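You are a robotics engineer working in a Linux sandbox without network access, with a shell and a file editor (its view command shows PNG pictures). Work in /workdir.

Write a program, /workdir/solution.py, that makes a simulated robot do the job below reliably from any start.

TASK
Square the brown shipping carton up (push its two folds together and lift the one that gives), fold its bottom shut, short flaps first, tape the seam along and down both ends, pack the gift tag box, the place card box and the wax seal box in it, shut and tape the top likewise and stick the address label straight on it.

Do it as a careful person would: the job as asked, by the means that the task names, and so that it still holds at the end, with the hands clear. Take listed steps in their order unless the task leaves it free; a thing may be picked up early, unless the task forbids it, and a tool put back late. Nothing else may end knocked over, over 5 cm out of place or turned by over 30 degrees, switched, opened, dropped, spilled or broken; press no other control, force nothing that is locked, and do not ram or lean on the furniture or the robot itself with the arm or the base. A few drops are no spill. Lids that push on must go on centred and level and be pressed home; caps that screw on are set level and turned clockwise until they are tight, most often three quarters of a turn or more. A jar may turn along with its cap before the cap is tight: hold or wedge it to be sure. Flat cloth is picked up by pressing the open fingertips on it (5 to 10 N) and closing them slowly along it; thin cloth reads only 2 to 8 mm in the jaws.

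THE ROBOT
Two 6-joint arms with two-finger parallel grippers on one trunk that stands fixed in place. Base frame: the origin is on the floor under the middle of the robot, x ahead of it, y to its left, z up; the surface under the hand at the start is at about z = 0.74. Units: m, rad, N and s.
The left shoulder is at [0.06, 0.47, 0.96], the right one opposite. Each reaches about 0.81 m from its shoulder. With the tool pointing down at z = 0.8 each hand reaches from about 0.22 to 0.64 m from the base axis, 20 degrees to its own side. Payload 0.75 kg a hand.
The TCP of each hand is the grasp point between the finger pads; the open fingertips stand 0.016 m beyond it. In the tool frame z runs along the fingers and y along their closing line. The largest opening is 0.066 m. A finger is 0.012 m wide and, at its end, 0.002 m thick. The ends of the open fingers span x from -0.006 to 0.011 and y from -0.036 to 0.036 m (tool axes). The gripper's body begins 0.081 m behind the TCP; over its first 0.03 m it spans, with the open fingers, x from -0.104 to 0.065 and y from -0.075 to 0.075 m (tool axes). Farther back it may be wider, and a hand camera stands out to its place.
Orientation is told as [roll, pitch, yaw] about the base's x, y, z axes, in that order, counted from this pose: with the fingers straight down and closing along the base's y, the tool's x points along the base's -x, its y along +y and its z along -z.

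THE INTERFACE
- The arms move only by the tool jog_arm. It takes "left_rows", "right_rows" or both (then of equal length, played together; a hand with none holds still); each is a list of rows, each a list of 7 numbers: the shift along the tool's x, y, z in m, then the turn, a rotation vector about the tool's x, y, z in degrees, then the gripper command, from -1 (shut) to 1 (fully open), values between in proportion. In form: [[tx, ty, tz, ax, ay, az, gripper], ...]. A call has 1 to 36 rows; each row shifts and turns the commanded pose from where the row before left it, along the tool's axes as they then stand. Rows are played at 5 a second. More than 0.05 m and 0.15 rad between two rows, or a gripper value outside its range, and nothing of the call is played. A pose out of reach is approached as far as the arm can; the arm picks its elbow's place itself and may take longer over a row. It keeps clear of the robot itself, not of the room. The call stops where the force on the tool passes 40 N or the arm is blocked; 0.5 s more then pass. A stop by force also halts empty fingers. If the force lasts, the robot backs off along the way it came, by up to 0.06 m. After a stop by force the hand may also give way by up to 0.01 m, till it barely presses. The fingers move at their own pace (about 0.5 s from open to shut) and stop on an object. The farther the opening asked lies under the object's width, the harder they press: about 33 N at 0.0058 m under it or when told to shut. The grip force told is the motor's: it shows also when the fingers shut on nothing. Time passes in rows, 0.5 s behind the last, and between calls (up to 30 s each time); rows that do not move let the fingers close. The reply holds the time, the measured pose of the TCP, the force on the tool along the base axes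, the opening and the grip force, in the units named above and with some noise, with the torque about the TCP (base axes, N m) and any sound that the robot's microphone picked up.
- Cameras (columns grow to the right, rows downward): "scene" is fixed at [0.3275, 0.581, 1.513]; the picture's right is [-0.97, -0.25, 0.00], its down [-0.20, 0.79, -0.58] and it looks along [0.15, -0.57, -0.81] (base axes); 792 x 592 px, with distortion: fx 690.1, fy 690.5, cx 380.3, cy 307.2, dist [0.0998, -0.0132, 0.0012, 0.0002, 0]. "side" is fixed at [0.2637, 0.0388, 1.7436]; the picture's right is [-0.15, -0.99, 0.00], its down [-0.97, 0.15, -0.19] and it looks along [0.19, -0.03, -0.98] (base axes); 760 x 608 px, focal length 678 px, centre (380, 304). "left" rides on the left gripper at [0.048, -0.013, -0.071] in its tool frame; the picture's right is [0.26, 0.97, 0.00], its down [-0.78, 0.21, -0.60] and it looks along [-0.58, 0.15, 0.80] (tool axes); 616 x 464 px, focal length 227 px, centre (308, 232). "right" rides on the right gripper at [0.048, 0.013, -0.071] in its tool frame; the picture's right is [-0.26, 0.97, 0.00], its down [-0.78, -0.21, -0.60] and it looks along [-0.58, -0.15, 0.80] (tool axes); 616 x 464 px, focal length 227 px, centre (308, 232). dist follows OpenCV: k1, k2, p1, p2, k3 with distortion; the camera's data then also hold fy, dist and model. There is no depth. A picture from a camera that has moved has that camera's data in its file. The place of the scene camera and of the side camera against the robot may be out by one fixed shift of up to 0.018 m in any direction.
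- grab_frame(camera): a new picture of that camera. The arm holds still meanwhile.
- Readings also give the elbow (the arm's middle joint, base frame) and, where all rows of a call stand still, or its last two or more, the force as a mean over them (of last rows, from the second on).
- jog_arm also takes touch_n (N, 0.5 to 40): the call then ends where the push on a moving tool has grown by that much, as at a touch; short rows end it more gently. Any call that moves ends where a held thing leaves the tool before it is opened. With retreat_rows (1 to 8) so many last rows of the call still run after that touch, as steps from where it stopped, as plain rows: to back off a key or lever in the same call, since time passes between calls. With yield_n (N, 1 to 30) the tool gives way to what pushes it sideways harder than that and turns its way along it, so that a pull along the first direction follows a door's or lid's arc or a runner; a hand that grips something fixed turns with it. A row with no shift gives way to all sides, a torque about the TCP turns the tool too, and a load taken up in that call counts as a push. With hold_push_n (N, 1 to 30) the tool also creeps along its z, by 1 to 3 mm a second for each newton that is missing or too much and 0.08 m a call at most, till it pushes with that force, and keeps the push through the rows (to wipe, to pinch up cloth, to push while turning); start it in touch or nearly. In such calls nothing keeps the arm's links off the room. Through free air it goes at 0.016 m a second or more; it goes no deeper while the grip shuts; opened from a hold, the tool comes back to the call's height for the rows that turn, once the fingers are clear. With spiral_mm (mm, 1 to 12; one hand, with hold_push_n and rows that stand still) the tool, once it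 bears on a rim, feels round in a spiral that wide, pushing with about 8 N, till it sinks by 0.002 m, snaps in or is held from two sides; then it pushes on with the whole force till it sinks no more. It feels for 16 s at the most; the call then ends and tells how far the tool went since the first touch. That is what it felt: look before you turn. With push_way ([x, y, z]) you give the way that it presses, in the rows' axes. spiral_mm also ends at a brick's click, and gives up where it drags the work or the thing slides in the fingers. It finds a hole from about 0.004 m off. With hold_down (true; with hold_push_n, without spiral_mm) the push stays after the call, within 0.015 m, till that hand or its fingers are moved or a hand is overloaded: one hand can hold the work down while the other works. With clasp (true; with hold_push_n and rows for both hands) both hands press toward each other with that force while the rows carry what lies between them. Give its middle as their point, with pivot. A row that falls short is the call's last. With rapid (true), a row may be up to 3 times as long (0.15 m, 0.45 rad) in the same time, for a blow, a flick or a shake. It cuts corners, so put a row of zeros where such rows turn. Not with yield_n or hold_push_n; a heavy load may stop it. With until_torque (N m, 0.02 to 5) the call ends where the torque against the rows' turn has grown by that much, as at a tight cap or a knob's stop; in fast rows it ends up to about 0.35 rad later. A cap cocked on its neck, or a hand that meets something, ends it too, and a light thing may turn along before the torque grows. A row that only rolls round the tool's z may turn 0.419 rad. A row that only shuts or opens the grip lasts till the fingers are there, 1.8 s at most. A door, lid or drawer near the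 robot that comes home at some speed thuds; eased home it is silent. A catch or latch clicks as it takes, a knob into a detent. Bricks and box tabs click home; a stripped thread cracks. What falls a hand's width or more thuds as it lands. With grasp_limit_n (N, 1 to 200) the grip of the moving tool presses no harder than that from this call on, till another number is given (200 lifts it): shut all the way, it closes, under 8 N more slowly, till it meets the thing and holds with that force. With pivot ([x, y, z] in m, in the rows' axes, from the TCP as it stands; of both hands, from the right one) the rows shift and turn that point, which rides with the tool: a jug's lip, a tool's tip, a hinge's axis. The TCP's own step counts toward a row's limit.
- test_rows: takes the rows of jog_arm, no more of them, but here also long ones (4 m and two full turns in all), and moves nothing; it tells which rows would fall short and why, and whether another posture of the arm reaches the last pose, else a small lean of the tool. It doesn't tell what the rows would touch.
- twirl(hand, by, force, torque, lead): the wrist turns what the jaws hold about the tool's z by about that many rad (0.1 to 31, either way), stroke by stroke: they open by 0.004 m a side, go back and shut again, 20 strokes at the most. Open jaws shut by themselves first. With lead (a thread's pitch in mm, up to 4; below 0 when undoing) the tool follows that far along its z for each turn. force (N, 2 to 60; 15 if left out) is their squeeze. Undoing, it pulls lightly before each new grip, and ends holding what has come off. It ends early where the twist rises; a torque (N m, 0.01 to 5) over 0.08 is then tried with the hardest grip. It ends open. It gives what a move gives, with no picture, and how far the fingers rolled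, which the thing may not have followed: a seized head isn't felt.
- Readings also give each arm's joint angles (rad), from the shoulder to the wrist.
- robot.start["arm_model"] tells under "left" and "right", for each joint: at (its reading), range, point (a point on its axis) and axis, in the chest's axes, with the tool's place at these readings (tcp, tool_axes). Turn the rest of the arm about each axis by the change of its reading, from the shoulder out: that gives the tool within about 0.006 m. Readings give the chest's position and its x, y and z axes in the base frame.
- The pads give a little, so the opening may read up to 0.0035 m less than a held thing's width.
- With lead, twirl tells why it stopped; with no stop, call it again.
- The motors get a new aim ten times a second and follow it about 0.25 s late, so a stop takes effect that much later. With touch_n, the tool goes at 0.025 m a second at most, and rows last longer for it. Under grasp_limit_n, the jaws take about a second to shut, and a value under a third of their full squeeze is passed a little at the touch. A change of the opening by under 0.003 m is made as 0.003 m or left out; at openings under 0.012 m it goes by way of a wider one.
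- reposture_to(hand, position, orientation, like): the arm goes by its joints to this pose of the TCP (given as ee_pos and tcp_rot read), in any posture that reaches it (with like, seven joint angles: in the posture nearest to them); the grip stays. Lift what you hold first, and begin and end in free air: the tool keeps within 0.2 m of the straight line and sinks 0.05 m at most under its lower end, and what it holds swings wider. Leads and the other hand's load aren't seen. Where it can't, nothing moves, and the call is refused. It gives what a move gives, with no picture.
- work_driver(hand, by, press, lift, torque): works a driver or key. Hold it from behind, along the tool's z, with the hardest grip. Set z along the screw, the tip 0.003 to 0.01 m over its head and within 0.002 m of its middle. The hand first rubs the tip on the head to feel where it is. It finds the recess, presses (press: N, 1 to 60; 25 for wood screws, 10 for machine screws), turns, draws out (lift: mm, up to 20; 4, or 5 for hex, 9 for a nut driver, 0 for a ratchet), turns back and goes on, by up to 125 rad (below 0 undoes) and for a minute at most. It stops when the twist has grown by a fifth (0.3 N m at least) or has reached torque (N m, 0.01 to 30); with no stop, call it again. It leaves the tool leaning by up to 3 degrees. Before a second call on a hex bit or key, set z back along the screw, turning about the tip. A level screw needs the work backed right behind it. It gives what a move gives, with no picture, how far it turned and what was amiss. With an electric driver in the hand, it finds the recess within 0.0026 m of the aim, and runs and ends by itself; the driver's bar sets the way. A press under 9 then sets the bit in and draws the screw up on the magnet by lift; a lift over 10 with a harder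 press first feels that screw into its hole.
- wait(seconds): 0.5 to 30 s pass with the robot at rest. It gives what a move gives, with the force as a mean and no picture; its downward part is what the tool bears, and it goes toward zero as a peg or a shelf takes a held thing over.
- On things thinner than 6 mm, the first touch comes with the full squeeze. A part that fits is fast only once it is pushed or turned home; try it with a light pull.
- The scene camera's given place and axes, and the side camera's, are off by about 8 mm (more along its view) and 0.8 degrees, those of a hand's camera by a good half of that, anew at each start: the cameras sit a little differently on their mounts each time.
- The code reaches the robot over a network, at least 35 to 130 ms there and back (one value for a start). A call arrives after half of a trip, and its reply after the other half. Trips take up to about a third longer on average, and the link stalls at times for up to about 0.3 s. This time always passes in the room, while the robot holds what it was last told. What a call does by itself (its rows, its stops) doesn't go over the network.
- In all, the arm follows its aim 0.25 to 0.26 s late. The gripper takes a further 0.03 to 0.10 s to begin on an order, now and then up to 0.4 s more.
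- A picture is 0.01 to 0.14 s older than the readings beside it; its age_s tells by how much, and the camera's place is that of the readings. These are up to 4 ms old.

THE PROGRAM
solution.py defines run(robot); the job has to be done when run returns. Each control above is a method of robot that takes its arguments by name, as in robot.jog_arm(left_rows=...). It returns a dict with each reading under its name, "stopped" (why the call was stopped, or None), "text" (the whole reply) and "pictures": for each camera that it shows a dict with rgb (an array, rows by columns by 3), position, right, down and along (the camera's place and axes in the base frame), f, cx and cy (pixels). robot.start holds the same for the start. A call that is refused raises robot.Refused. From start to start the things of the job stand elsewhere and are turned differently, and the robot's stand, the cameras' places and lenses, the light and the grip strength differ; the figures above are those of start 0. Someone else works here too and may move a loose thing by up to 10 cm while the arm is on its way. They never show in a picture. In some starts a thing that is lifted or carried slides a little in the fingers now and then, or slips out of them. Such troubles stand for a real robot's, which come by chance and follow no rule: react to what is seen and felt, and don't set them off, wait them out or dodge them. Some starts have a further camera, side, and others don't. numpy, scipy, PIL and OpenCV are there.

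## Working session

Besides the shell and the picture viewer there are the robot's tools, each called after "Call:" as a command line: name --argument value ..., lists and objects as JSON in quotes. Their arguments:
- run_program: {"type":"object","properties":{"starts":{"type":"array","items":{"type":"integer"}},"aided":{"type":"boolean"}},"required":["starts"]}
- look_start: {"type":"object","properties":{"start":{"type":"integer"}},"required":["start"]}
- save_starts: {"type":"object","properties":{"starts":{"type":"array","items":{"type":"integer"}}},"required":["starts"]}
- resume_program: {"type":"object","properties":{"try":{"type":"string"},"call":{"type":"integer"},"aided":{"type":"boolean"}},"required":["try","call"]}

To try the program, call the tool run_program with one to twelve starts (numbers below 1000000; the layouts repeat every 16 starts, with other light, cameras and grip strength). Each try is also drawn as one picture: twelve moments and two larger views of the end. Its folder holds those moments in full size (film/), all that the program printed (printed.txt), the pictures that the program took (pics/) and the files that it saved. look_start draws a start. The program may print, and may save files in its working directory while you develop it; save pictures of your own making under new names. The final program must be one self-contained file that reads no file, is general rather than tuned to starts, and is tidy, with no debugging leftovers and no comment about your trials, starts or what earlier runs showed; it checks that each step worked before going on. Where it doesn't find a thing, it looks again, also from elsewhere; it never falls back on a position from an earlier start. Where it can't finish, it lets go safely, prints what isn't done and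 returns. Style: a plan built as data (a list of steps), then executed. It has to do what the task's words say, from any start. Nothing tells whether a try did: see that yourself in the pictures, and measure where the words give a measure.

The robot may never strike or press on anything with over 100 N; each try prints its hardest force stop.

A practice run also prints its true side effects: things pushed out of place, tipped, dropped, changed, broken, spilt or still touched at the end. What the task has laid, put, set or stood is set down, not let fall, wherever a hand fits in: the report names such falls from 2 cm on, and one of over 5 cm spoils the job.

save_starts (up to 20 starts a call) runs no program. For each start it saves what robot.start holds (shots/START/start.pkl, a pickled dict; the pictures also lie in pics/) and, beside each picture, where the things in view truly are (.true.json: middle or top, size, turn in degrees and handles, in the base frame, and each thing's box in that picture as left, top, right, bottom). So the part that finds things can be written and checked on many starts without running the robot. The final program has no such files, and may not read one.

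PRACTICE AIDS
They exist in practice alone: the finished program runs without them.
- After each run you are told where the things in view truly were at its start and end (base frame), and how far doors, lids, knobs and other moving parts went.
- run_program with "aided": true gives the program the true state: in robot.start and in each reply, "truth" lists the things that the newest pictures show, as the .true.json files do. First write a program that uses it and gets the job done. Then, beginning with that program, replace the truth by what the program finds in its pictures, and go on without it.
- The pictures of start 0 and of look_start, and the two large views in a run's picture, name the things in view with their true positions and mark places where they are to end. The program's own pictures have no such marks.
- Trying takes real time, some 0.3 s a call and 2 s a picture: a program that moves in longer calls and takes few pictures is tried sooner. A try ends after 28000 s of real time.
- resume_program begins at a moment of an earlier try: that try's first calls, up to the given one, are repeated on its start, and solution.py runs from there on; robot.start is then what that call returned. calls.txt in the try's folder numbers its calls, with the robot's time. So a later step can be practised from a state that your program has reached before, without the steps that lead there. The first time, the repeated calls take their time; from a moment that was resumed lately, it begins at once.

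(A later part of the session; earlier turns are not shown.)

```bash
cd /workdir; grep -v ">>" runs/077_start6/out.txt | cut -c1-170; cp runs/077_start6/shots.png v/s.png
```

```text
upturned [0.3746 0.0279] [-79.2  87.4  89.9  90.   89.8  90. ] (0.015, -15) 0.9064452158017595
[225] over lean 71 +0.7 miss [ 1 -1  0] true [133   0 -42] M -0.13 q [ 40  45 -44  69] gap 0.0216 C [0.303, 0.019] [90.1, 90.2] 
[226] start0 lean 72 +0.5 miss [ 4 -1 -2] true [129   0 -44] M -0.15 q [ 40  45 -44  70] gap 0.0216 C [0.303, 0.019] [90.1, 90.2] 
[227] start1 lean 73 -1.5 miss [ 1  1 -3] true [124   1 -44] M -0.84 q [ 40  45 -44  72] gap 0.0219 C [0.303, 0.019] [90.0, 90.1] 
[228] start2 lean 72 -2.9 miss [-5 10 -7] true [122  10 -27] M -0.85 q [ 38  45 -44  72] gap 0.0221 C [0.303, 0.019] [90.0, 90.1] rip
[229] start3 lean 69 -2.9 miss [-8 14 -5] true [122  14   2] M -0.43 q [ 35  46 -43  73] gap 0.0221 C [0.303, 0.019] [90.0, 90.1] rip
[230] start4 lean 68 -1.0 miss [-9 16 -5] true [117  16   9] M -0.03 q [ 33  48 -44  71] gap 0.0219 C [0.303, 0.019] [90.0, 90.2] 
[231] start5 lean 62 -2.5 miss [ 6  1 -5] true [116   1   9] M -0.63 q [ 26  61 -45  66] gap 0.0219 C [0.303, 0.019] [90.0, 90.2] rip
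[232] start6 lean 61 -7.0 miss [ 8 -5 -7] true [115  -3   8] M -1.04 q [ 21  70 -46  63] gap 0.0235 C [0.303, 0.019] [90.0, 90.2] 
[233] start7 lean 62 -12.2 miss [ 2 -2 -8] true [94 -2 15] M -0.63 q [ 15  80 -47  60] gap 0.0254 C [0.303, 0.019] [90.0, 90.3] 
[234] aside lean 62 -12.7 miss [ 1  0 -8] true [95 -1 15] M -0.63 q [ 15  80 -47  60] gap 0.0254 C [0.304, 0.019] [90.0, 90.3] 
[235] along0 lean 62 -12.3 miss [ 2 -2 -8] true [69 -3 14] M -0.55 q [ 10  87 -48  58] gap 0.0254 C [0.304, 0.019] [90.0, 90.3] 
[236] along1 lean 61 -12.4 miss [ 0 -1 -9] true [42 -2 15] M -0.54 q [  4  95 -50  55] gap 0.0254 C [0.304, 0.019] [90.0, 90.3] 
[237] along2 lean 58 -13.1 miss [ -4  -1 -11] true [ 9 -2 16] M -0.43 q [ -4 107 -53  50] gap 0.0254 C [0.304, 0.019] [90.0, 90.3] snap
[238] along3 lean 53 -11.8 miss [ -6   0 -12] true [-22   1  16] M -0.47 q [-13 120 -59  43] gap 0.0248 C [0.304, 0.019] [90.0, 90.1] rip
[239] along4 lean 45 -10.2 miss [ -6   0 -13] true [-54   2  15] M -0.53 q [-22 134 -71  35] gap 0.0243 C [0.304, 0.019] [90.0, 90.1] rip
[247] edge0 lean 35 -8.2 miss [ -6  -1 -12] true [-86   3  15] M -0.52 q [-31 147 -88  27] gap 0.0235 C [0.304, 0.019] [90.0, 90.1] 
[248] edge1 lean 30 -4.3 miss [-4 -1 -9] true [-109    2   12] M -0.44 q [ -36  154 -103   24] gap 0.0227 C [0.304, 0.02] [90.0, 90.1] 
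[249] edge2 lean 28 -0.2 miss [-3 -2 -9] true [-127    0   -1] M -0.06 q [ -39  157 -112   24] gap 0.0219 C [0.305, 0.019] [90.0, 90.1] snap, rip
[250] edge3 lean 27 +1.0 miss [-2  0 -6] true [-124    3  -12] M 0.24 q [ -35  158 -119   27] gap 0.0219 C [0.305, 0.018] [90.0, 90.1] 
[251] down lean 27 +9.7 miss [ 4 -8 -7] true [-125   -6  -37] M 0.60 q [ -31  158 -127   29] gap 0.0243 C [0.305, 0.018] [90.0, 90.1] rip
[252] down0 lean 27 +9.7 miss [ 4 -7 -6] true [-122   -7  -50] M 0.67 q [ -29  159 -126   33] gap 0.0243 C [0.304, 0.019] [90.0, 90.1] 
[253] down1 lean 27 +10.0 miss [ 6 -8 -5] true [-122  -10  -63] M 0.54 q [ -26  159 -121   36] gap 0.0246 C [0.304, 0.02] [90.0, 90.1] 
[254] cut lean 35 +10.7 miss [ 7 -8  2] true [-124   -7  -56] M 0.37 q [ -28  152 -106   28] gap 0.0246 C [0.305, 0.023] [90.0, 90.1] 
[255] cut lean 41 +10.3 miss [ 6 -7 -3] true [-125   -6  -58] M 0.36 q [-26 146 -89  28] gap 0.0246 C [0.305, 0.024] [90.0, 90.0] snap
[256] away lean 49 +8.3 miss [ 2  0 -4] true [-147    4  -57] M -0.16 q [-26 140 -63  28] gap 0.024 C [0.304, 0.025] [90.0, 90.0] 
[257] away lean 41 +8.1 miss [2 0 1] true [-130    3   91] M -0.15 q [-36 124 -46  43] gap 0.0238 C [0.304, 0.025] [90.0, 90.0] 
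(np.float32(0.116848744), np.float32(0.9996554), np.float32(0.9999911))
```

View /workdir/v/s.png

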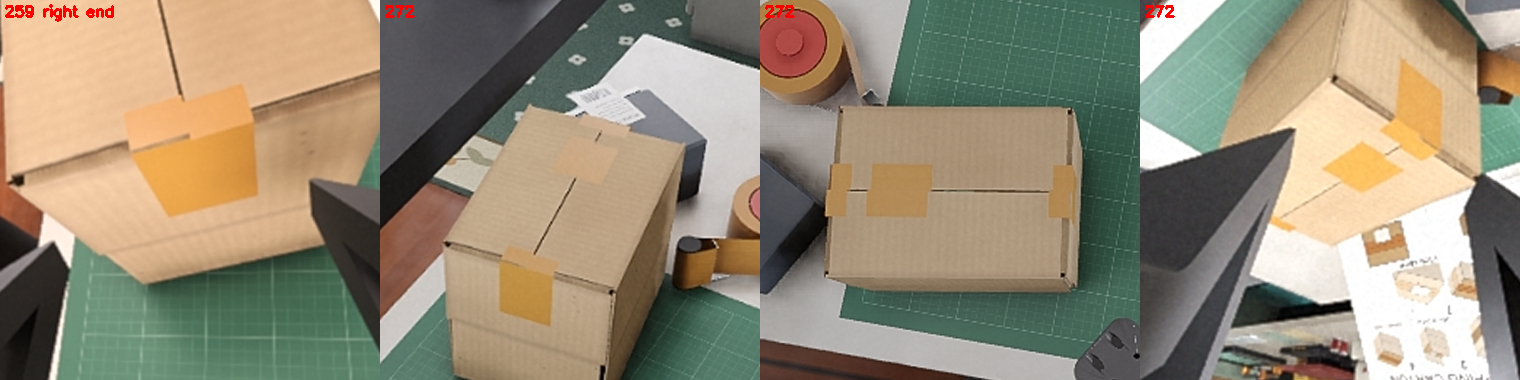

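```bash
cd /workdir && ls && cat src/l_tape.py && cat e.py
```

```text
__pycache__
bak
calib.pkl
dry.py
e.py
e75.py
ed.py
ev
fitarm.py
fold.py
fr.py
full.py
gf.py
gn.py
grid.py
gt.py
last
lg.py
lib.py
mk
mkworlds.py
mont.py
offl.py
old
pics
runs
shots
solution.py
src
start0
t.py
tr.py
truthlib.py
v
worlds.pkl
worlds16.pkl
# ---------------------------------------------------------------- taping a seam

TAIL = 0.041
GUN_HOLD = tips_at(vec(-0.072, -0.0276, -0.0155), aim(slant(EX, 42), -EX))


def gun_on(carton, hold, along, depth, face, lean, force=0.0, off=0.0):
    """The hand's pose with the gun's roller on the seam's line, so far along it to the left and so far below the top.
    face is -90 on the right end, 0 on the top and 90 on the left end; lean is the gun's slope."""
    ahead = -carton.u
    normal = ahead * np.sin(rad(face)) + EZ * np.cos(rad(face))
    nose, side = -(ahead * np.cos(rad(lean)) + EZ * np.sin(rad(lean))), np.cross(EZ, ahead)
    R = np.column_stack([nose, np.cross(side, nose), side])
    roller = carton.top + along * ahead - depth * EZ + (ROLLER_RADIUS + off) * normal
    return (Pose(roller - R @ ROLLER, R) @ hold).pushing(-force * normal + 0.2 * force * np.cross(side, normal))


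# The gun's way, leg by leg: along, depth, face, lean, force and how far off the carton.
GUN_LEGS = {
    "wait": [(0.16, 0, 0, 42, 0, 0.15)],
    "over": [(0.02, 0, 0, 44, 0, 0.12), (-0.07, 0, 0, 46, 0, 0.09), (-END, 0, -25, 51, 0, 0.05), (-END, 0, -90, 63, 0, 0.012),
             (-END, TAIL, -90, 72, 0, 0.007)],
    "start": [(-END, TAIL, -90, 73, 0), (-END, TAIL, -90, 73, 10, -0.008), (-END, 0.02, -90, 72, 10, -0.008), (-END, -0.006, -90, 68, 9, -0.006),
              (-END, -0.014, -90, 66, 7, -0.004), (-0.097, 0, 0, 63, 9), (-0.08, 0, 0, 62, 12, -0.003), (-0.05, 0, 0, 62, 12, -0.003)],
    "along": [(along, 0, 0, lean, 12, -0.003) for along, lean in ((-0.025, 62), (0, 61), (0.03, 57), (0.055, 51), (0.08, 43))],
    "edge": [(END - 0.005, 0, 0, 32, 11, -0.003), (END + 0.014, 0, 0, 28, 8), (END + 0.024, 0.002, 0, 26, 4), (END, 0, 90, 25, 0, 0.006)],
    "down": [(END, 0.002, 90, 25, 4), *((END, depth, 90, 25, 10, -0.006) for depth in (0.003, 0.017, TAIL - 0.01))],
    "cut": [(END, TAIL - 0.01, 90, lean, 7, -0.004) for lean in (35, 41, 46, 51, 56)],
    "away": [(END, TAIL - 0.005, 90, 48, 0, 0.02), (END, 0, 90, 45, 0, 0.025), (END, 0, 10, 42, 0, 0.1)]}

HOLDER_ASIDE = [(0.014, 0), (0.014, 0.014), (-0.042, 0.014), (-0.042, 0), (-0.042, 0, 8)]      # across, height and force


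def gun_legs(carton, arm, hold):
    """The tracks of the gun's legs, and by how much of the allowed slack the gun has to be turned askew."""
    path = [gun_on(carton, hold, *where) for leg in GUN_LEGS.values() for where in leg]
    track, worst = arm.bend(path, hold.inv()(ROLLER), carton.level.R @ np.diag(rad(vec(4, 2, 8))))
    entries = iter(zip(track, (pose.push for pose in path)))
    return {name: [next(entries) for _ in leg] for name, leg in GUN_LEGS.items()}, worst


def flat_on(carton, along, turn, across, height, force=0.0):
    """The pose in which the back of the shut fingers lies flat across the seam."""
    way = rot(rad(turn) * EZ) @ carton.w
    R = aim(slant(way, 70), EZ)
    return Pose(carton.top - along * carton.u + across * carton.w + height * EZ - R @ vec(-0.001, 0, 0.016), R).pushing(-force * EZ)


def shutting_path(carton, along, turn):
    """The fingers come down flat on both long flaps, and go with the far one's edge till both are shut."""
    first = min(carton.flaps[2], rad(70))
    path = [flat_on(carton, along, turn, 0.014 + FLAP * (1 - np.sin(a)), FLAP * np.cos(a), 14 * (a - first) / (np.pi / 2 - first))
            for a in np.linspace(first, np.pi / 2, 5)]
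    return [path[0] + (0.04 * EZ - 0.06 * carton.w), path[0] + 0.018 * EZ] + path


def backstop(carton, off, force=0.0):
    """The pose in which the open fingertips bear on the right end, either side of the tape."""
    R = aim(slant(-carton.u, 55), EZ)
    return tips_at(carton.top + (END + 0.003 + off) * carton.u - 0.035 * EZ, R).pushing(-force * carton.u)


def taping_costs(cell, carton, sites):
    """The gun has to be turned askew where the seam runs too straight away from the left shoulder or begins too far from
    it, and where it runs so far across that the wrist would be straight."""
    x, y = (sites[:, :2] - shoulder("left")[:2]).T
    distance, across = np.hypot(x, y), deg(np.arctan2(y, x) - sites[:, 2])
    askew = np.maximum(2.9 - 0.09 * across + 30 * (distance - 0.54) + 8.7 * (carton.top[2] - 0.909), 0.1 * across - 1.6)
    gun = [gun_on(carton, GUN_HOLD, *where) @ GUN_HOLD.inv() for where in (GUN_LEGS["over"][-1], GUN_LEGS["down"][-1], GUN_LEGS["away"][0])]
    hands = [(cell.right, flat_on(carton, 0.035, 0, across, 0)) for across in (0.014, -0.042)]
    cost = site_costs(cell, carton.folded(90, 90, 90, 90), sites, hands, [block for pose in gun for block in placed(pose, GUN.blocks)])
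    return cost + 0.6 * np.maximum(0, askew) ** 3 + lack(distance - 0.47, 0.04) + lack(sites[:, 0] - 0.35, 0.05)


def holder_way(cell, legs):
    """The way for the hand that holds the flaps shut, out of the way of the gun's arm, and its along and turn."""
    arm, carton, found = cell.right, cell.carton, []
    passing = [block for q, _ in legs["over"][-3:] + legs["start"][::2] for block in arm_blocks(cell.left, q)]
    for place in product((0.035, 0.015, 0.055), (0, -10, 10, 20, -20)):
        way = Way(arm, [shutting_path(carton, *place) + [flat_on(carton, *place, -0.042, 0)]], cell.obstacles("carton"), 0.45)
        if way.path:
            room = clearance(passing, arm_blocks(arm, arm.trace(way.path, way.q)[-2]))
            found.append((min(0.012, room) + 0.05 * way.ease - 0.0001 * len(found), way, place))
    if not found:
        raise Trouble("the flaps are out of reach")
    return max(found, key=lambda f: f[0])[1:]


def tape_shares(carton, views):
    """How much tape shows along the seam and down the right and the left end."""
    def share(points, normal):
        points = carton.top + np.array(points) @ carton.level.R.T
        facing = [view for view in views if unit(view.pose.p - points.mean(0)) @ normal > 0.25]
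        return max([agreement([view], is_tape, points).mean() for view in facing], default=0)

    seam = [(along, across, 0) for along in np.arange(-0.09, 0.091, 0.01) for across in (-0.012, 0.012)]
    ends = [[(k * END, across, -depth) for depth in (0.01, 0.016, 0.022) for across in (-0.01, 0, 0.01)] for k in (1, -1)]
    return share(seam, EZ), share(ends[0], carton.u), share(ends[1], -carton.u)


def run_tape(cell):
    """The right hand holds the flaps shut and then backs the carton, while the left one runs the gun up the right end,
    along the seam and down the left end, and tilts it till the blade cuts."""
    left, right = cell.left, cell.right
    cell.travel({left: gun_legs(cell.carton, left, left.hold)[0]["wait"][0][0]})
    cell.check_hold(left)
    right.grip = -1.0
    holder, place = holder_way(cell, gun_legs(cell.carton, left, left.hold)[0])
    cell.approach("carton", holder)
    right.point = vec(-0.008, 0, -0.002)
    cell.move({right: holder.path[2:-1]}, 0.05)
    carton, support = cell.carton.folded(90, 90, 90, 90).fitted(cell.views(), WIDE)
    legs, askew = gun_legs(carton, left, left.hold)
    if support < SEEN or askew > 2.5:
        raise Trouble("the carton is not shut, or not where the gun can be run over it")
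    cell.things["carton"] = carton
    cell.glide({left: legs["over"][:-2]}, 0.15)
    cell.settle(left)
    cell.glide({left: legs["over"][-2:]}, 0.08)
    cell.glide({left: legs["start"]}, 0.033)
    cell.move({right: [flat_on(carton, *place, *where) for where in HOLDER_ASIDE]}, 0.08)
    cell.glide({left: legs["along"]}, 0.05)
    cell.move({right: right.goal + 0.04 * EZ}, 0.1)
    right.point, right.grip = TIP, 1.0
    stop = Way(right, [[backstop(carton, 0.04) + 0.07 * EZ, backstop(carton, 0.015), backstop(carton, 0, 1)]])
    cell.begin(stop)
    cell.move({right: stop.path[2]}, 0.04)
    cell.glide({left: legs["edge"]}, 0.03)
    cell.glide({left: legs["down"], right: [(right.aim, -force * carton.u) for force in (2, 5)]}, 0.03)
    for tilt in legs["cut"]:
        cell.glide({left: [tilt]}, 0.06)
        if "snap" in cell.reply.get("heard", ""):
            break
    cell.glide({left: legs["away"][:1], right: [(right.aim, np.zeros(3))]}, 0.06)
    cell.glide({left: legs["away"][1:]}, 0.12)
    cell.move({right: stop.path[1::-1]})


def tape_seam(cell):
    """Takes the gun, tapes the seam, puts the gun back and looks at the tape."""
    left = cell.left
    carton = cell.known("carton", cell.carton.folded(42, 88, 42, 88), cell.carton.folded(90, 90, 90, 90))
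    if carton.flaps[::2].max() < rad(65) and best_site(cell, carton, [taping_costs])[1] > 2 * DETOUR:
        if left.carried:
            put_back(cell, left)
        fold_long_flaps(cell)
    if not left.carried:
        leans = (0, 0), (6, 0), (-6, 0), (6, 6), (-12, 0), (12, 8), (18, 10)
        take(cell, left, "tape gun", [(GUN_HOLD, rad(vec(*lean, 0))) for lean in leans], 0.047, 200)
    run_tape(cell)
    put_back(cell, left)
    cell.watch(cell.carton.top)
    views = cell.views()
    carton = cell.locate(cell.carton, cell.carton.folded(42, 88, 42, 88), views=views)
    if carton.flaps.min() < rad(80) or min(tape_shares(carton, views)) < 0.3:
        raise Trouble("the tape does not run along the seam and down both ends")
RESUME=(73,218,6)
def gt(cell,tag):
    g=TRUTH['red_tape_gun']; L=cell.left; K=cell.carton; P=L.pose@L.hold.inv(); C=TRUTH['C']
    R=rot(rad(C['yaw'])*EZ); u,w=R[:,0],R[:,1]; off=vec(*C['centre'])*(1,1,0); mid=min((off+k*0.077*w for k in (1,-1)),key=lambda m:norm(m[:2]-K.x[:2]))+K.top[2]*EZ
    an=lambda v: deg(np.arctan2(v[2],-v@u)); h=vec(*g['handles'][0])-g['centre']; dl=an(h)-an(P.R@vec(-0.0934,-0.0173,0))
    roller=vec(*g['centre'])+P.R@rot(-rad(dl)*EZ)@vec(0.1375,-0.0505,0); I=lambda v: np.round(v*1e3).astype(int)
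    fl=[v['now'] for k,v in sorted(TRUTH.items()) if 'now' in v and ('front' in k or 'back' in k) and 'flap' in k and v['now']>20]
    print(f'[{NCALL[0]}]',tag,'lean',round(an(-P.R[:,0])),'%+.1f'%dl,'miss',I(K.level.R.T@L.miss),'true',I(R.T@(roller-mid)),'M %.2f'%((vec(*cell.reply['left_wrist_torque'])-np.cross(P.p-L.pose.p,-9.81*0.36*EZ))@K.w),'q',qs(L.q[1:5]),'gap',L.opening,'C',C['centre'][:2],fl,cell.reply.get('heard',''))
def main(cell):
    left,right=cell.left,cell.right
    cell.carry(left,'tape gun',GUN_HOLD)
    carton, support = cell.carton.folded(90, 90, 90, 90).fitted(cell.views(), WIDE)
    place=min(product((0.035, 0.015, 0.055), (0, -15, 15, 30)),key=lambda p:sum(flat_on(carton,*p,0.014,0).gap(right.goal)*vec(1,0.2)))
    legs, askew = gun_legs(carton, left, left.hold); print(cs(carton),place,askew)
    cell.things["carton"] = carton
    cell.glide({left: legs["over"][:-2]}, 0.15)
    cell.settle(left)
    cell.glide({left: legs["over"][-2:]}, 0.08); gt(cell,'over')
    for k,e in enumerate(legs['start']): cell.glide({left:[e]},0.033); gt(cell,f'start{k}')
    cell.move({right: [flat_on(carton, *place, *where) for where in HOLDER_ASIDE]}, 0.08); gt(cell,'aside')
    for k,e in enumerate(legs['along']): cell.glide({left:[e]},0.05); gt(cell,f'along{k}')
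    cell.move({right: right.goal + 0.04 * EZ}, 0.1)
    right.point, right.grip = TIP, 1.0
    stop = Way(right, [[backstop(carton, 0.04) + 0.07 * EZ, backstop(carton, 0.015), backstop(carton, 0, 1)]])
    cell.begin(stop)
    cell.move({right: stop.path[2]}, 0.04)
    for k,e in enumerate(legs['edge']): cell.glide({left:[e]},0.03); gt(cell,f'edge{k}')
    cell.glide({left: legs["down"][:2], right: [(right.aim, -force * carton.u) for force in (2, 6)]}, 0.03); gt(cell,'down')
    for k,e in enumerate(legs['down'][2:]): cell.glide({left:[e]},0.03); gt(cell,f'down{k}')
    for tilt in legs["cut"]:
        cell.glide({left: [tilt]}, 0.06); gt(cell,'cut')
        if "snap" in cell.reply.get("heard", ""):
            break
    cell.glide({left: legs["away"][:1], right: [(right.aim, np.zeros(3))]}, 0.06); gt(cell,'away')
    cell.glide({left: legs["away"][1:]}, 0.12); gt(cell,'away')
    cell.move({right: stop.path[1::-1]})
    shot(cell,'right',carton.top+END*carton.u-0.02*EZ,0.16,'right end')
    put_back(cell,left); cell.watch(carton.top); views=cell.views(); carton=cell.locate(carton,views=views); print(tape_shares(carton,views)); keep(views,'end')
    show(views[:3],[],carton.top,0.34)
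```

```bash
cd /workdir && wc -l src/*.py && cat src/c_rig.py
```

```text
   144 src/a_geo.py
   189 src/b_vis.py
   310 src/c_rig.py
   331 src/d_models.py
    34 src/e_shapes.py
   240 src/f_cell.py
   104 src/g_site.py
   121 src/h_square.py
    95 src/i_turn.py
    96 src/j_pack.py
   140 src/k_fold.py
   156 src/l_tape.py
    75 src/m_label.py
    49 src/y_plan.py
   156 src/z_dev.py
  2240 total
# ---------------------------------------------------------------- moving the arms

LAG = rad(vec(0.1, 0.8, 0.48, 0.25, 0.27, 0.2))         # how far friction keeps each joint behind its command
DROOP = rad(vec(0, 0.21, 0.3, 1.6, 1.6, 1.6))           # how far each joint sinks for 1 N m of the arm's own weight
GIVE = rad(vec(0.76, 0.18, 0.16, 0.85, 0.16, 3.0))      # how far each joint gives to 1 N m from outside
STRETCHED = vec(-9, -9, CRANK + 0.1, -9, -9, -9)
ERROR_SPREAD = np.r_[rad(vec(0.8, 0.5, 0.5, 3, 2, 3)), 0.012, 0.012, 0.002, [0.0035] * 3, [rad(0.5)] * 3]


def read_pose(reply, hand):
    return Pose(reply[hand + "_ee_pos"], Rotation.from_euler("xyz", reply[hand + "_tcp_rot"]).as_matrix() @ DOWN)


def grip_for(opening):
    return float(np.clip((opening - 0.002) / 0.032 - 1, -1, 1))


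def tips_at(point, R):
    """The pose of the TCP that puts the middle of the fingertips at a point."""
    return Pose(point - R @ TIP, R)


class Arm:
    """One arm: how its true pose differs from its readings, and what to command to reach a true pose."""

    def __init__(self, hand, start):
        self.hand, self.side = hand, SIDE[hand]
        self.error = np.zeros(15)                       # joint offsets, shift of the base, shift and turn of the camera
        self.sightings = []
        self.command = read_pose(start, hand)
        self.mount = self.command.inv() @ camera_pose(start["pictures"][hand])
        self.read(start)
        self.aim = self.q.copy()                        # the joint readings that the last row was meant to give
        self.trend, self.bias, self.adrift = np.zeros(6), np.zeros(6), False
        self.grip, self.push, self.point = 1.0, np.zeros(3), TIP
        self.carried, self.hold, self.grasp, self.pinching = None, Pose(), None, False
        self.held, self.load = [], (0.0, np.zeros(3))   # the blocks of what it carries; their mass and its place

    def read(self, reply):
        rough = np.delete(reply[self.hand + "_joint angles"], 2)
        self.q = inverse(self.hand, read_pose(reply, self.hand), rough)[0]
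        self.opening = reply[self.hand + "_finger_gap"]
        self.force = vec(*reply[self.hand + "_wrist_force"])

    def true(self, q, error=None):
        error = self.error if error is None else error
        return forward(self.hand, q + error[:6]) + error[6:9]

    def eye(self, error=None):
        error = self.error if error is None else error
        return Pose(self.mount.p + error[9:12], rot(error[12:]) @ self.mount.R)

    @property
    def pose(self):
        return self.true(self.q)

    @property
    def goal(self):
        return self.true(self.aim).pushing(self.push)

    @property
    def miss(self):
        return self.pose(self.point) - self.goal(self.point)

    def postures(self, pose, near, margin=0.06):
        """The joint readings that give a true pose, the nearest to `near` first."""
        found = [q - self.error[:6] for q in inverse(self.hand, pose + -self.error[6:9], near + self.error[:6])]
        return [q for q in found if (q > Q_LOW + margin).all() and (q < Q_HIGH - margin).all() and q[2] > CRANK + 0.15]

    def trace(self, path, q):
        """The joint readings along a path of true poses from q on, or None where the arm can't follow it."""
        track = [q]
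        for pose in path:
            found = self.postures(pose, track[-1])
            if not found or np.abs(found[0] - track[-1]).max() > 1.5:
                return None
            track.append(found[0])
        return track[1:]

    def bend(self, path, point, slack):
        """Smooth joint readings, clear of the joints' ends and of a straight wrist, that keep a point of the hand on a path of poses and let the
        hand's axes give way where they must; slack is the matrix of how far they may turn. Returns them and the worst
        turn, as a multiple of the slack."""
        count, weight, best = len(path), np.linalg.inv(slack), (None, np.inf)
        smooth = np.kron(np.diff(np.eye(count), axis=0), np.eye(6)) / 0.35
        for q in inverse(self.hand, path[count // 2], self.aim):
            track, low, high = np.tile(q, (count, 1)), np.maximum(Q_LOW + 0.2, STRETCHED + 0.5), Q_HIGH - 0.2
            (low if q[4] > 0 else high)[4] = 0.2 * np.sign(q[4])
            for _ in range(30):
                outside = np.clip(track, low, high) - track
                normal = smooth.T @ smooth + np.diag(1e3 * (outside != 0).ravel() + 1.0)
                pull, misses = 1e3 * outside.ravel() - smooth.T @ smooth @ track.ravel(), []
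                for k, pose in enumerate(path):
                    points, axes, tcp = chain(self.hand, track[k] + self.error[:6])
                    rates = np.vstack([np.cross(axes, tcp(point) - points).T / 0.001, weight @ axes.T])
                    misses.append(np.r_[(pose(point) - tcp(point) - self.error[6:9]) / 0.001, weight @ rotvec(pose.R @ tcp.R.T)])
                    normal[6 * k:6 * k + 6, 6 * k:6 * k + 6] += rates.T @ rates
                    pull[6 * k:6 * k + 6] += rates.T @ misses[-1]
                step = np.linalg.solve(normal, pull).reshape(count, 6)
                track = track + step / np.maximum(1, np.abs(step).max(1, keepdims=True) / 0.25)
                if np.abs(step).max() < 0.004:
                    break
            best = min(best, (track, np.abs(misses).max()), key=lambda b: b[1])
        return best

    def ease(self, q):
        """How far, in rad, the arm is from its joints' ends, from full stretch and from a straight wrist."""
        ends = np.minimum(q - Q_LOW, Q_HIGH - q).min(-1)
        return np.min([ends, 0.6 * (q[..., 2] - CRANK - 0.1), np.abs(q[..., 4]), np.abs(q[..., 4] + self.error[4])], 0)

    def sag(self, q):
        """How far the joints give under the arm's own weight, the load and the push that is asked for."""
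        points, axes, tcp = chain(self.hand, q)

        def torque(at, force, joints=6):
            return (np.cross(at - points, force) * axes).sum(1) * (np.arange(6) < joints)

        weight = -9.81 * EZ
        own = torque(points[2], 0.7 * weight, 2) + torque(points[3], 0.5 * weight, 3) + torque(tcp((-0.015, 0, -0.12)), 0.3 * weight)
        return DROOP * own + GIVE * (torque(tcp(self.load[1]), self.load[0] * weight) - torque(tcp(self.point), self.push)) + self.bias

    def ask(self, q):
        """What to command for the joints to come to rest at q."""
        self.trend = np.clip(self.trend + (q - self.aim) / rad(0.12), -1, 1)
        return np.clip(q - self.sag(q) + LAG * self.trend, np.maximum(Q_LOW + 0.01, STRETCHED), Q_HIGH - 0.01)

    def row(self, q, push):
        self.push = push
        command = forward(self.hand, self.ask(q))
        step = self.command.inv() @ command
        shift, turn = step.p, rotvec(step.R)
        shift, turn = shift * min(1, 0.0495 / (norm(shift) + 1e-12)), turn * min(1, 0.149 / (norm(turn) + 1e-12))
        self.command, self.aim = self.command @ Pose(shift, rot(turn)), q
        return [float(x) for x in (*shift, *deg(turn), self.grip)]

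    def calibrate(self, q, pose, information):
        """Takes in one sighting of the camera's true pose at the joint readings q."""
        floor = np.diag([0.0005 ** 2] * 3 + [0.002 ** 2] * 3)
        weight = np.linalg.cholesky(np.linalg.inv(np.linalg.inv(information) + floor)).T
        self.sightings.append((q, pose, weight))

        def misses(x):
            out = []
            for q, seen, weight in self.sightings:
                eye = self.true(q, x * ERROR_SPREAD) @ self.eye(x * ERROR_SPREAD)
                out.append(weight @ np.r_[seen.p - eye.p, rotvec(seen.R @ eye.R.T)])
            return np.concatenate(out)

        fit = least_squares(lambda x: np.r_[misses(x), x], self.error / ERROR_SPREAD, loss="soft_l1", f_scale=2.0)
        self.error = fit.x * ERROR_SPREAD
        return np.abs(misses(fit.x)).max()


class Rig:
    """Both arms and all cameras, in the frame in which the mat lies where it was first seen."""

    def __init__(self, robot):
        self.robot, self.reply = robot, robot.start
        self.arms = {hand: Arm(hand, robot.start) for hand in SIDE}
        self.left, self.right = self.arms["left"], self.arms["right"]
        self.fixed = {name: camera_pose(p) for name, p in robot.start["pictures"].items() if name not in SIDE}
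        self.white = {name: vec(5.45, 0, 0.02) for name in robot.start["pictures"]}
        self.mat = None

    def call(self, control, **arguments):
        self.reply = getattr(self.robot, control)(**arguments)
        for arm in self.arms.values():
            arm.read(self.reply)
        return self.reply

    def look(self, name):
        picture = self.robot.grab_frame(camera=name)["pictures"][name]
        if name in self.fixed:
            return View(name, picture, self.fixed[name], self.white[name])
        arm = self.arms[name]
        q = inverse(name, camera_pose(picture) @ arm.mount.inv(), arm.q)[0]
        view = View(name, picture, arm.true(q) @ arm.eye(), self.white[name])
        view.q = q
        return view

    def play(self, tracks, **options):
        """Plays tracks ({arm: [(q, push), ...]}) together, a row for each entry."""
        count = max(len(track) for track in tracks.values())
        for first in range(0, count, 36):
            rows = {arm.hand + "_rows": [arm.row(*track[min(k, len(track) - 1)]) for k in range(first, min(count, first + 36))]
                    for arm, track in tracks.items()}
            reply = self.call("jog_arm", **rows, **options)
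            if reply["stopped"] or "out of reach" in reply["text"]:
                for arm in tracks:
                    arm.aim, arm.push, arm.adrift = arm.q.copy(), np.zeros(3), True
                    arm.command = forward(arm.hand, arm.q if reply["stopped"] else arm.ask(arm.q))
                raise Trouble("a move was cut short: " + (reply["stopped"] or "out of reach"))

    def glide(self, tracks, speed=np.inf, **options):
        """Plays tracks together, with more rows between their entries where one would be too long or too fast."""
        fine = {arm: [] for arm in tracks}
        for k in range(max(len(track) for track in tracks.values())):
            ends = {arm: (fine[arm][-1] if k else (arm.aim, arm.push), track[min(k, len(track) - 1)]) for arm, track in tracks.items()}
            marks = np.linspace(0, 1, 2 + int(max(np.abs(b[0] - a[0]).max() for a, b in ends.values()) / 0.1))
            rows = np.r_[0, np.cumsum(np.max([rows_needed(arm, a, b, marks, speed) for arm, (a, b) in ends.items()], 0) + 1e-6)]
            for t in np.interp(np.linspace(0, rows[-1], int(rows[-1] - 1e-3) + 2)[1:], rows, marks):
                for arm, (a, b) in ends.items():
                    fine[arm].append((a[0] + (b[0] - a[0]) * t, a[1] + (b[1] - a[1]) * t))
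        self.play(fine, **options)

    def move(self, goals, speed=0.2, **options):
        """Straight lines through one or more true poses ({arm: pose or [pose, ...]}), the hands keeping pace."""
        goals = {arm: [arm.goal] + (goal if isinstance(goal, list) else [goal]) for arm, goal in goals.items()}
        paths = {arm: [] for arm in goals}
        for k in range(1, max(len(goal) for goal in goals.values())):
            ends = {arm: (goal[min(k - 1, len(goal) - 1)], goal[min(k, len(goal) - 1)]) for arm, goal in goals.items()}
            parts = max(1, *(int(np.ceil(max(d, a / 4) * 5 / speed - 1e-6)) for d, a in (p.gap(q) for p, q in ends.values())))
            for arm, (a, b) in ends.items():
                paths[arm] += [a.toward(b, (j + 1) / parts) for j in range(parts)]
        tracks = {arm: arm.trace(path, arm.aim) for arm, path in paths.items()}
        if None in tracks.values():
            raise Trouble("a hand can't follow its path")
        self.glide({arm: list(zip(tracks[arm], (pose.push for pose in paths[arm]))) for arm in paths}, **options)

    def swing(self, routes):
        """Goes by the joints through free air ({arm: [q, ...]})."""
        self.glide({arm: [(q, np.zeros(3)) for q in route] for arm, route in routes.items()})

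    def sync(self, arm, q):
        """Goes by the joints to q, and leaves the commanded pose known exactly."""
        arm.push = np.zeros(3)
        command = forward(arm.hand, arm.ask(q))
        try:
            self.call("reposture_to", hand=arm.hand, position=command.p.tolist(), like=np.insert(q, 2, 0).tolist(),
                      orientation=Rotation.from_matrix(command.R @ DOWN).as_euler("xyz").tolist())
            arm.command, arm.aim, arm.adrift = command, q, False
        except self.robot.Refused:
            self.swing({arm: [q]})

    def stay(self, arms, rows=1, **options):
        self.play({arm: [(arm.aim, arm.push)] * rows for arm in arms}, **options)

    def settle(self, *arms):
        """In free air: learns by how much the joints have missed their aim, and makes up for it."""
        for arm in arms:
            miss = arm.q - arm.aim
            arm.bias += miss * np.where(miss * arm.trend < 0, 1.0, 0.7)
            arm.trend = np.where(np.abs(miss) > rad(0.15), -np.sign(miss), arm.trend)
        self.stay(arms)

    def grip(self, arm, opening, rows=3, **options):
        arm.grip = grip_for(opening)
        self.stay([arm], rows, **options)


def rows_needed(arm, a, b, marks, speed):
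    """How many rows a straight move of the joints takes from mark to mark. Near full stretch the joints' friction reads
    as a great force, so the arm has to rise and fold slowly there."""
    qs, rows = a[0] + (b[0] - a[0]) * marks[:, None], []
    poses, step = [forward(arm.hand, q) for q in qs], qs[1] - qs[0]
    for q, here, there in zip(qs, poses, poses[1:]):
        distance, turn = here.gap(there)
        pace = max(norm(there(arm.point) - here(arm.point)), turn / 4) * 5 / speed
        folding = max(step[2], -2 * step[1]) / (0.01 * np.exp(max(0, q[2] + step[2] / 2 - 0.76) / 0.14))
        rows.append(max(distance / 0.044, turn / 0.135, pace, folding, np.abs(step).max() / 0.25, norm(b[1] - a[1]) * marks[1] / 5))
    return rows


# ---------------------------------------------------------------- calibration

# camera's place from the mat's middle (y to the hand's own side), height over the table, and the wrist's roll
SIGHTINGS = [(-0.13, 0.22, 0.36, 0.6), (-0.04, 0.14, 0.27, 2.3), (-0.17, 0.05, 0.27, 1.2), (-0.2, 0.15, 0.24, -0.8),
             (-0.02, 0.25, 0.30, -1.9), (-0.12, 0.1, 0.33, -0.2), (-0.1, 0.2, 0.3, 1.7)]


def parked(arm):
    return vec(0.25, -0.45, 1.75, 0, 1.75, 0.25)


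def gaze(arm, eye, target, roll):
    """Joint readings that put the hand's camera at `eye`, looking at `target`, with the wrist rolled about so."""
    poses = [Pose(eye, aim(target - eye, heading(a))) @ arm.eye().inv() for a in np.arange(0, 2 * np.pi, 0.2)]
    found = [q for pose in poses for q in arm.postures(pose, arm.aim, 0.15) if q[2] > 0.55 and q[4] > 0.25 and abs(q[3]) < 1.4]
    return min(found, key=lambda q: abs(q[5] - roll), default=None)


def calibrate(rig):
    for arm in rig.arms.values():
        rig.sync(arm, parked(arm))
    views = [rig.look(name) for name in rig.fixed]
    rig.mat = find_mat(views)
    if rig.mat is None:
        raise Trouble("the mat is not to be seen")
    for view in views:
        if align_to_mat(view, rig.mat, 0.012, 0.015, (25, 12, 6, 3, 2)) is not None:
            rig.fixed[view.name] = view.pose
        rig.white[view.name] = table_white(view, rig.mat)
    for arm in rig.arms.values():
        for x, y, z, roll in SIGHTINGS:
            q = gaze(arm, rig.mat + vec(x, y * arm.side, z), rig.mat + vec(-0.02, 0.03 * arm.side, 0), roll)
            if q is None:
                continue
            rig.sync(arm, q)
            view = rig.look(arm.hand)
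            information = align_to_mat(view, rig.mat, 0.02, 0.06, (45, 25, 12, 6, 3, 2))
            if information is not None and view.grid_marks > 50:
                rig.white[arm.hand] = table_white(view, rig.mat)
                worst = arm.calibrate(view.q, view.pose, information)
                if len(arm.sightings) >= 5 and worst < 4:
                    break
        rig.sync(arm, parked(arm))
        if len(arm.sightings) < 3:
            raise Trouble(f"the {arm.hand} hand's camera can't be set against the mat")
```

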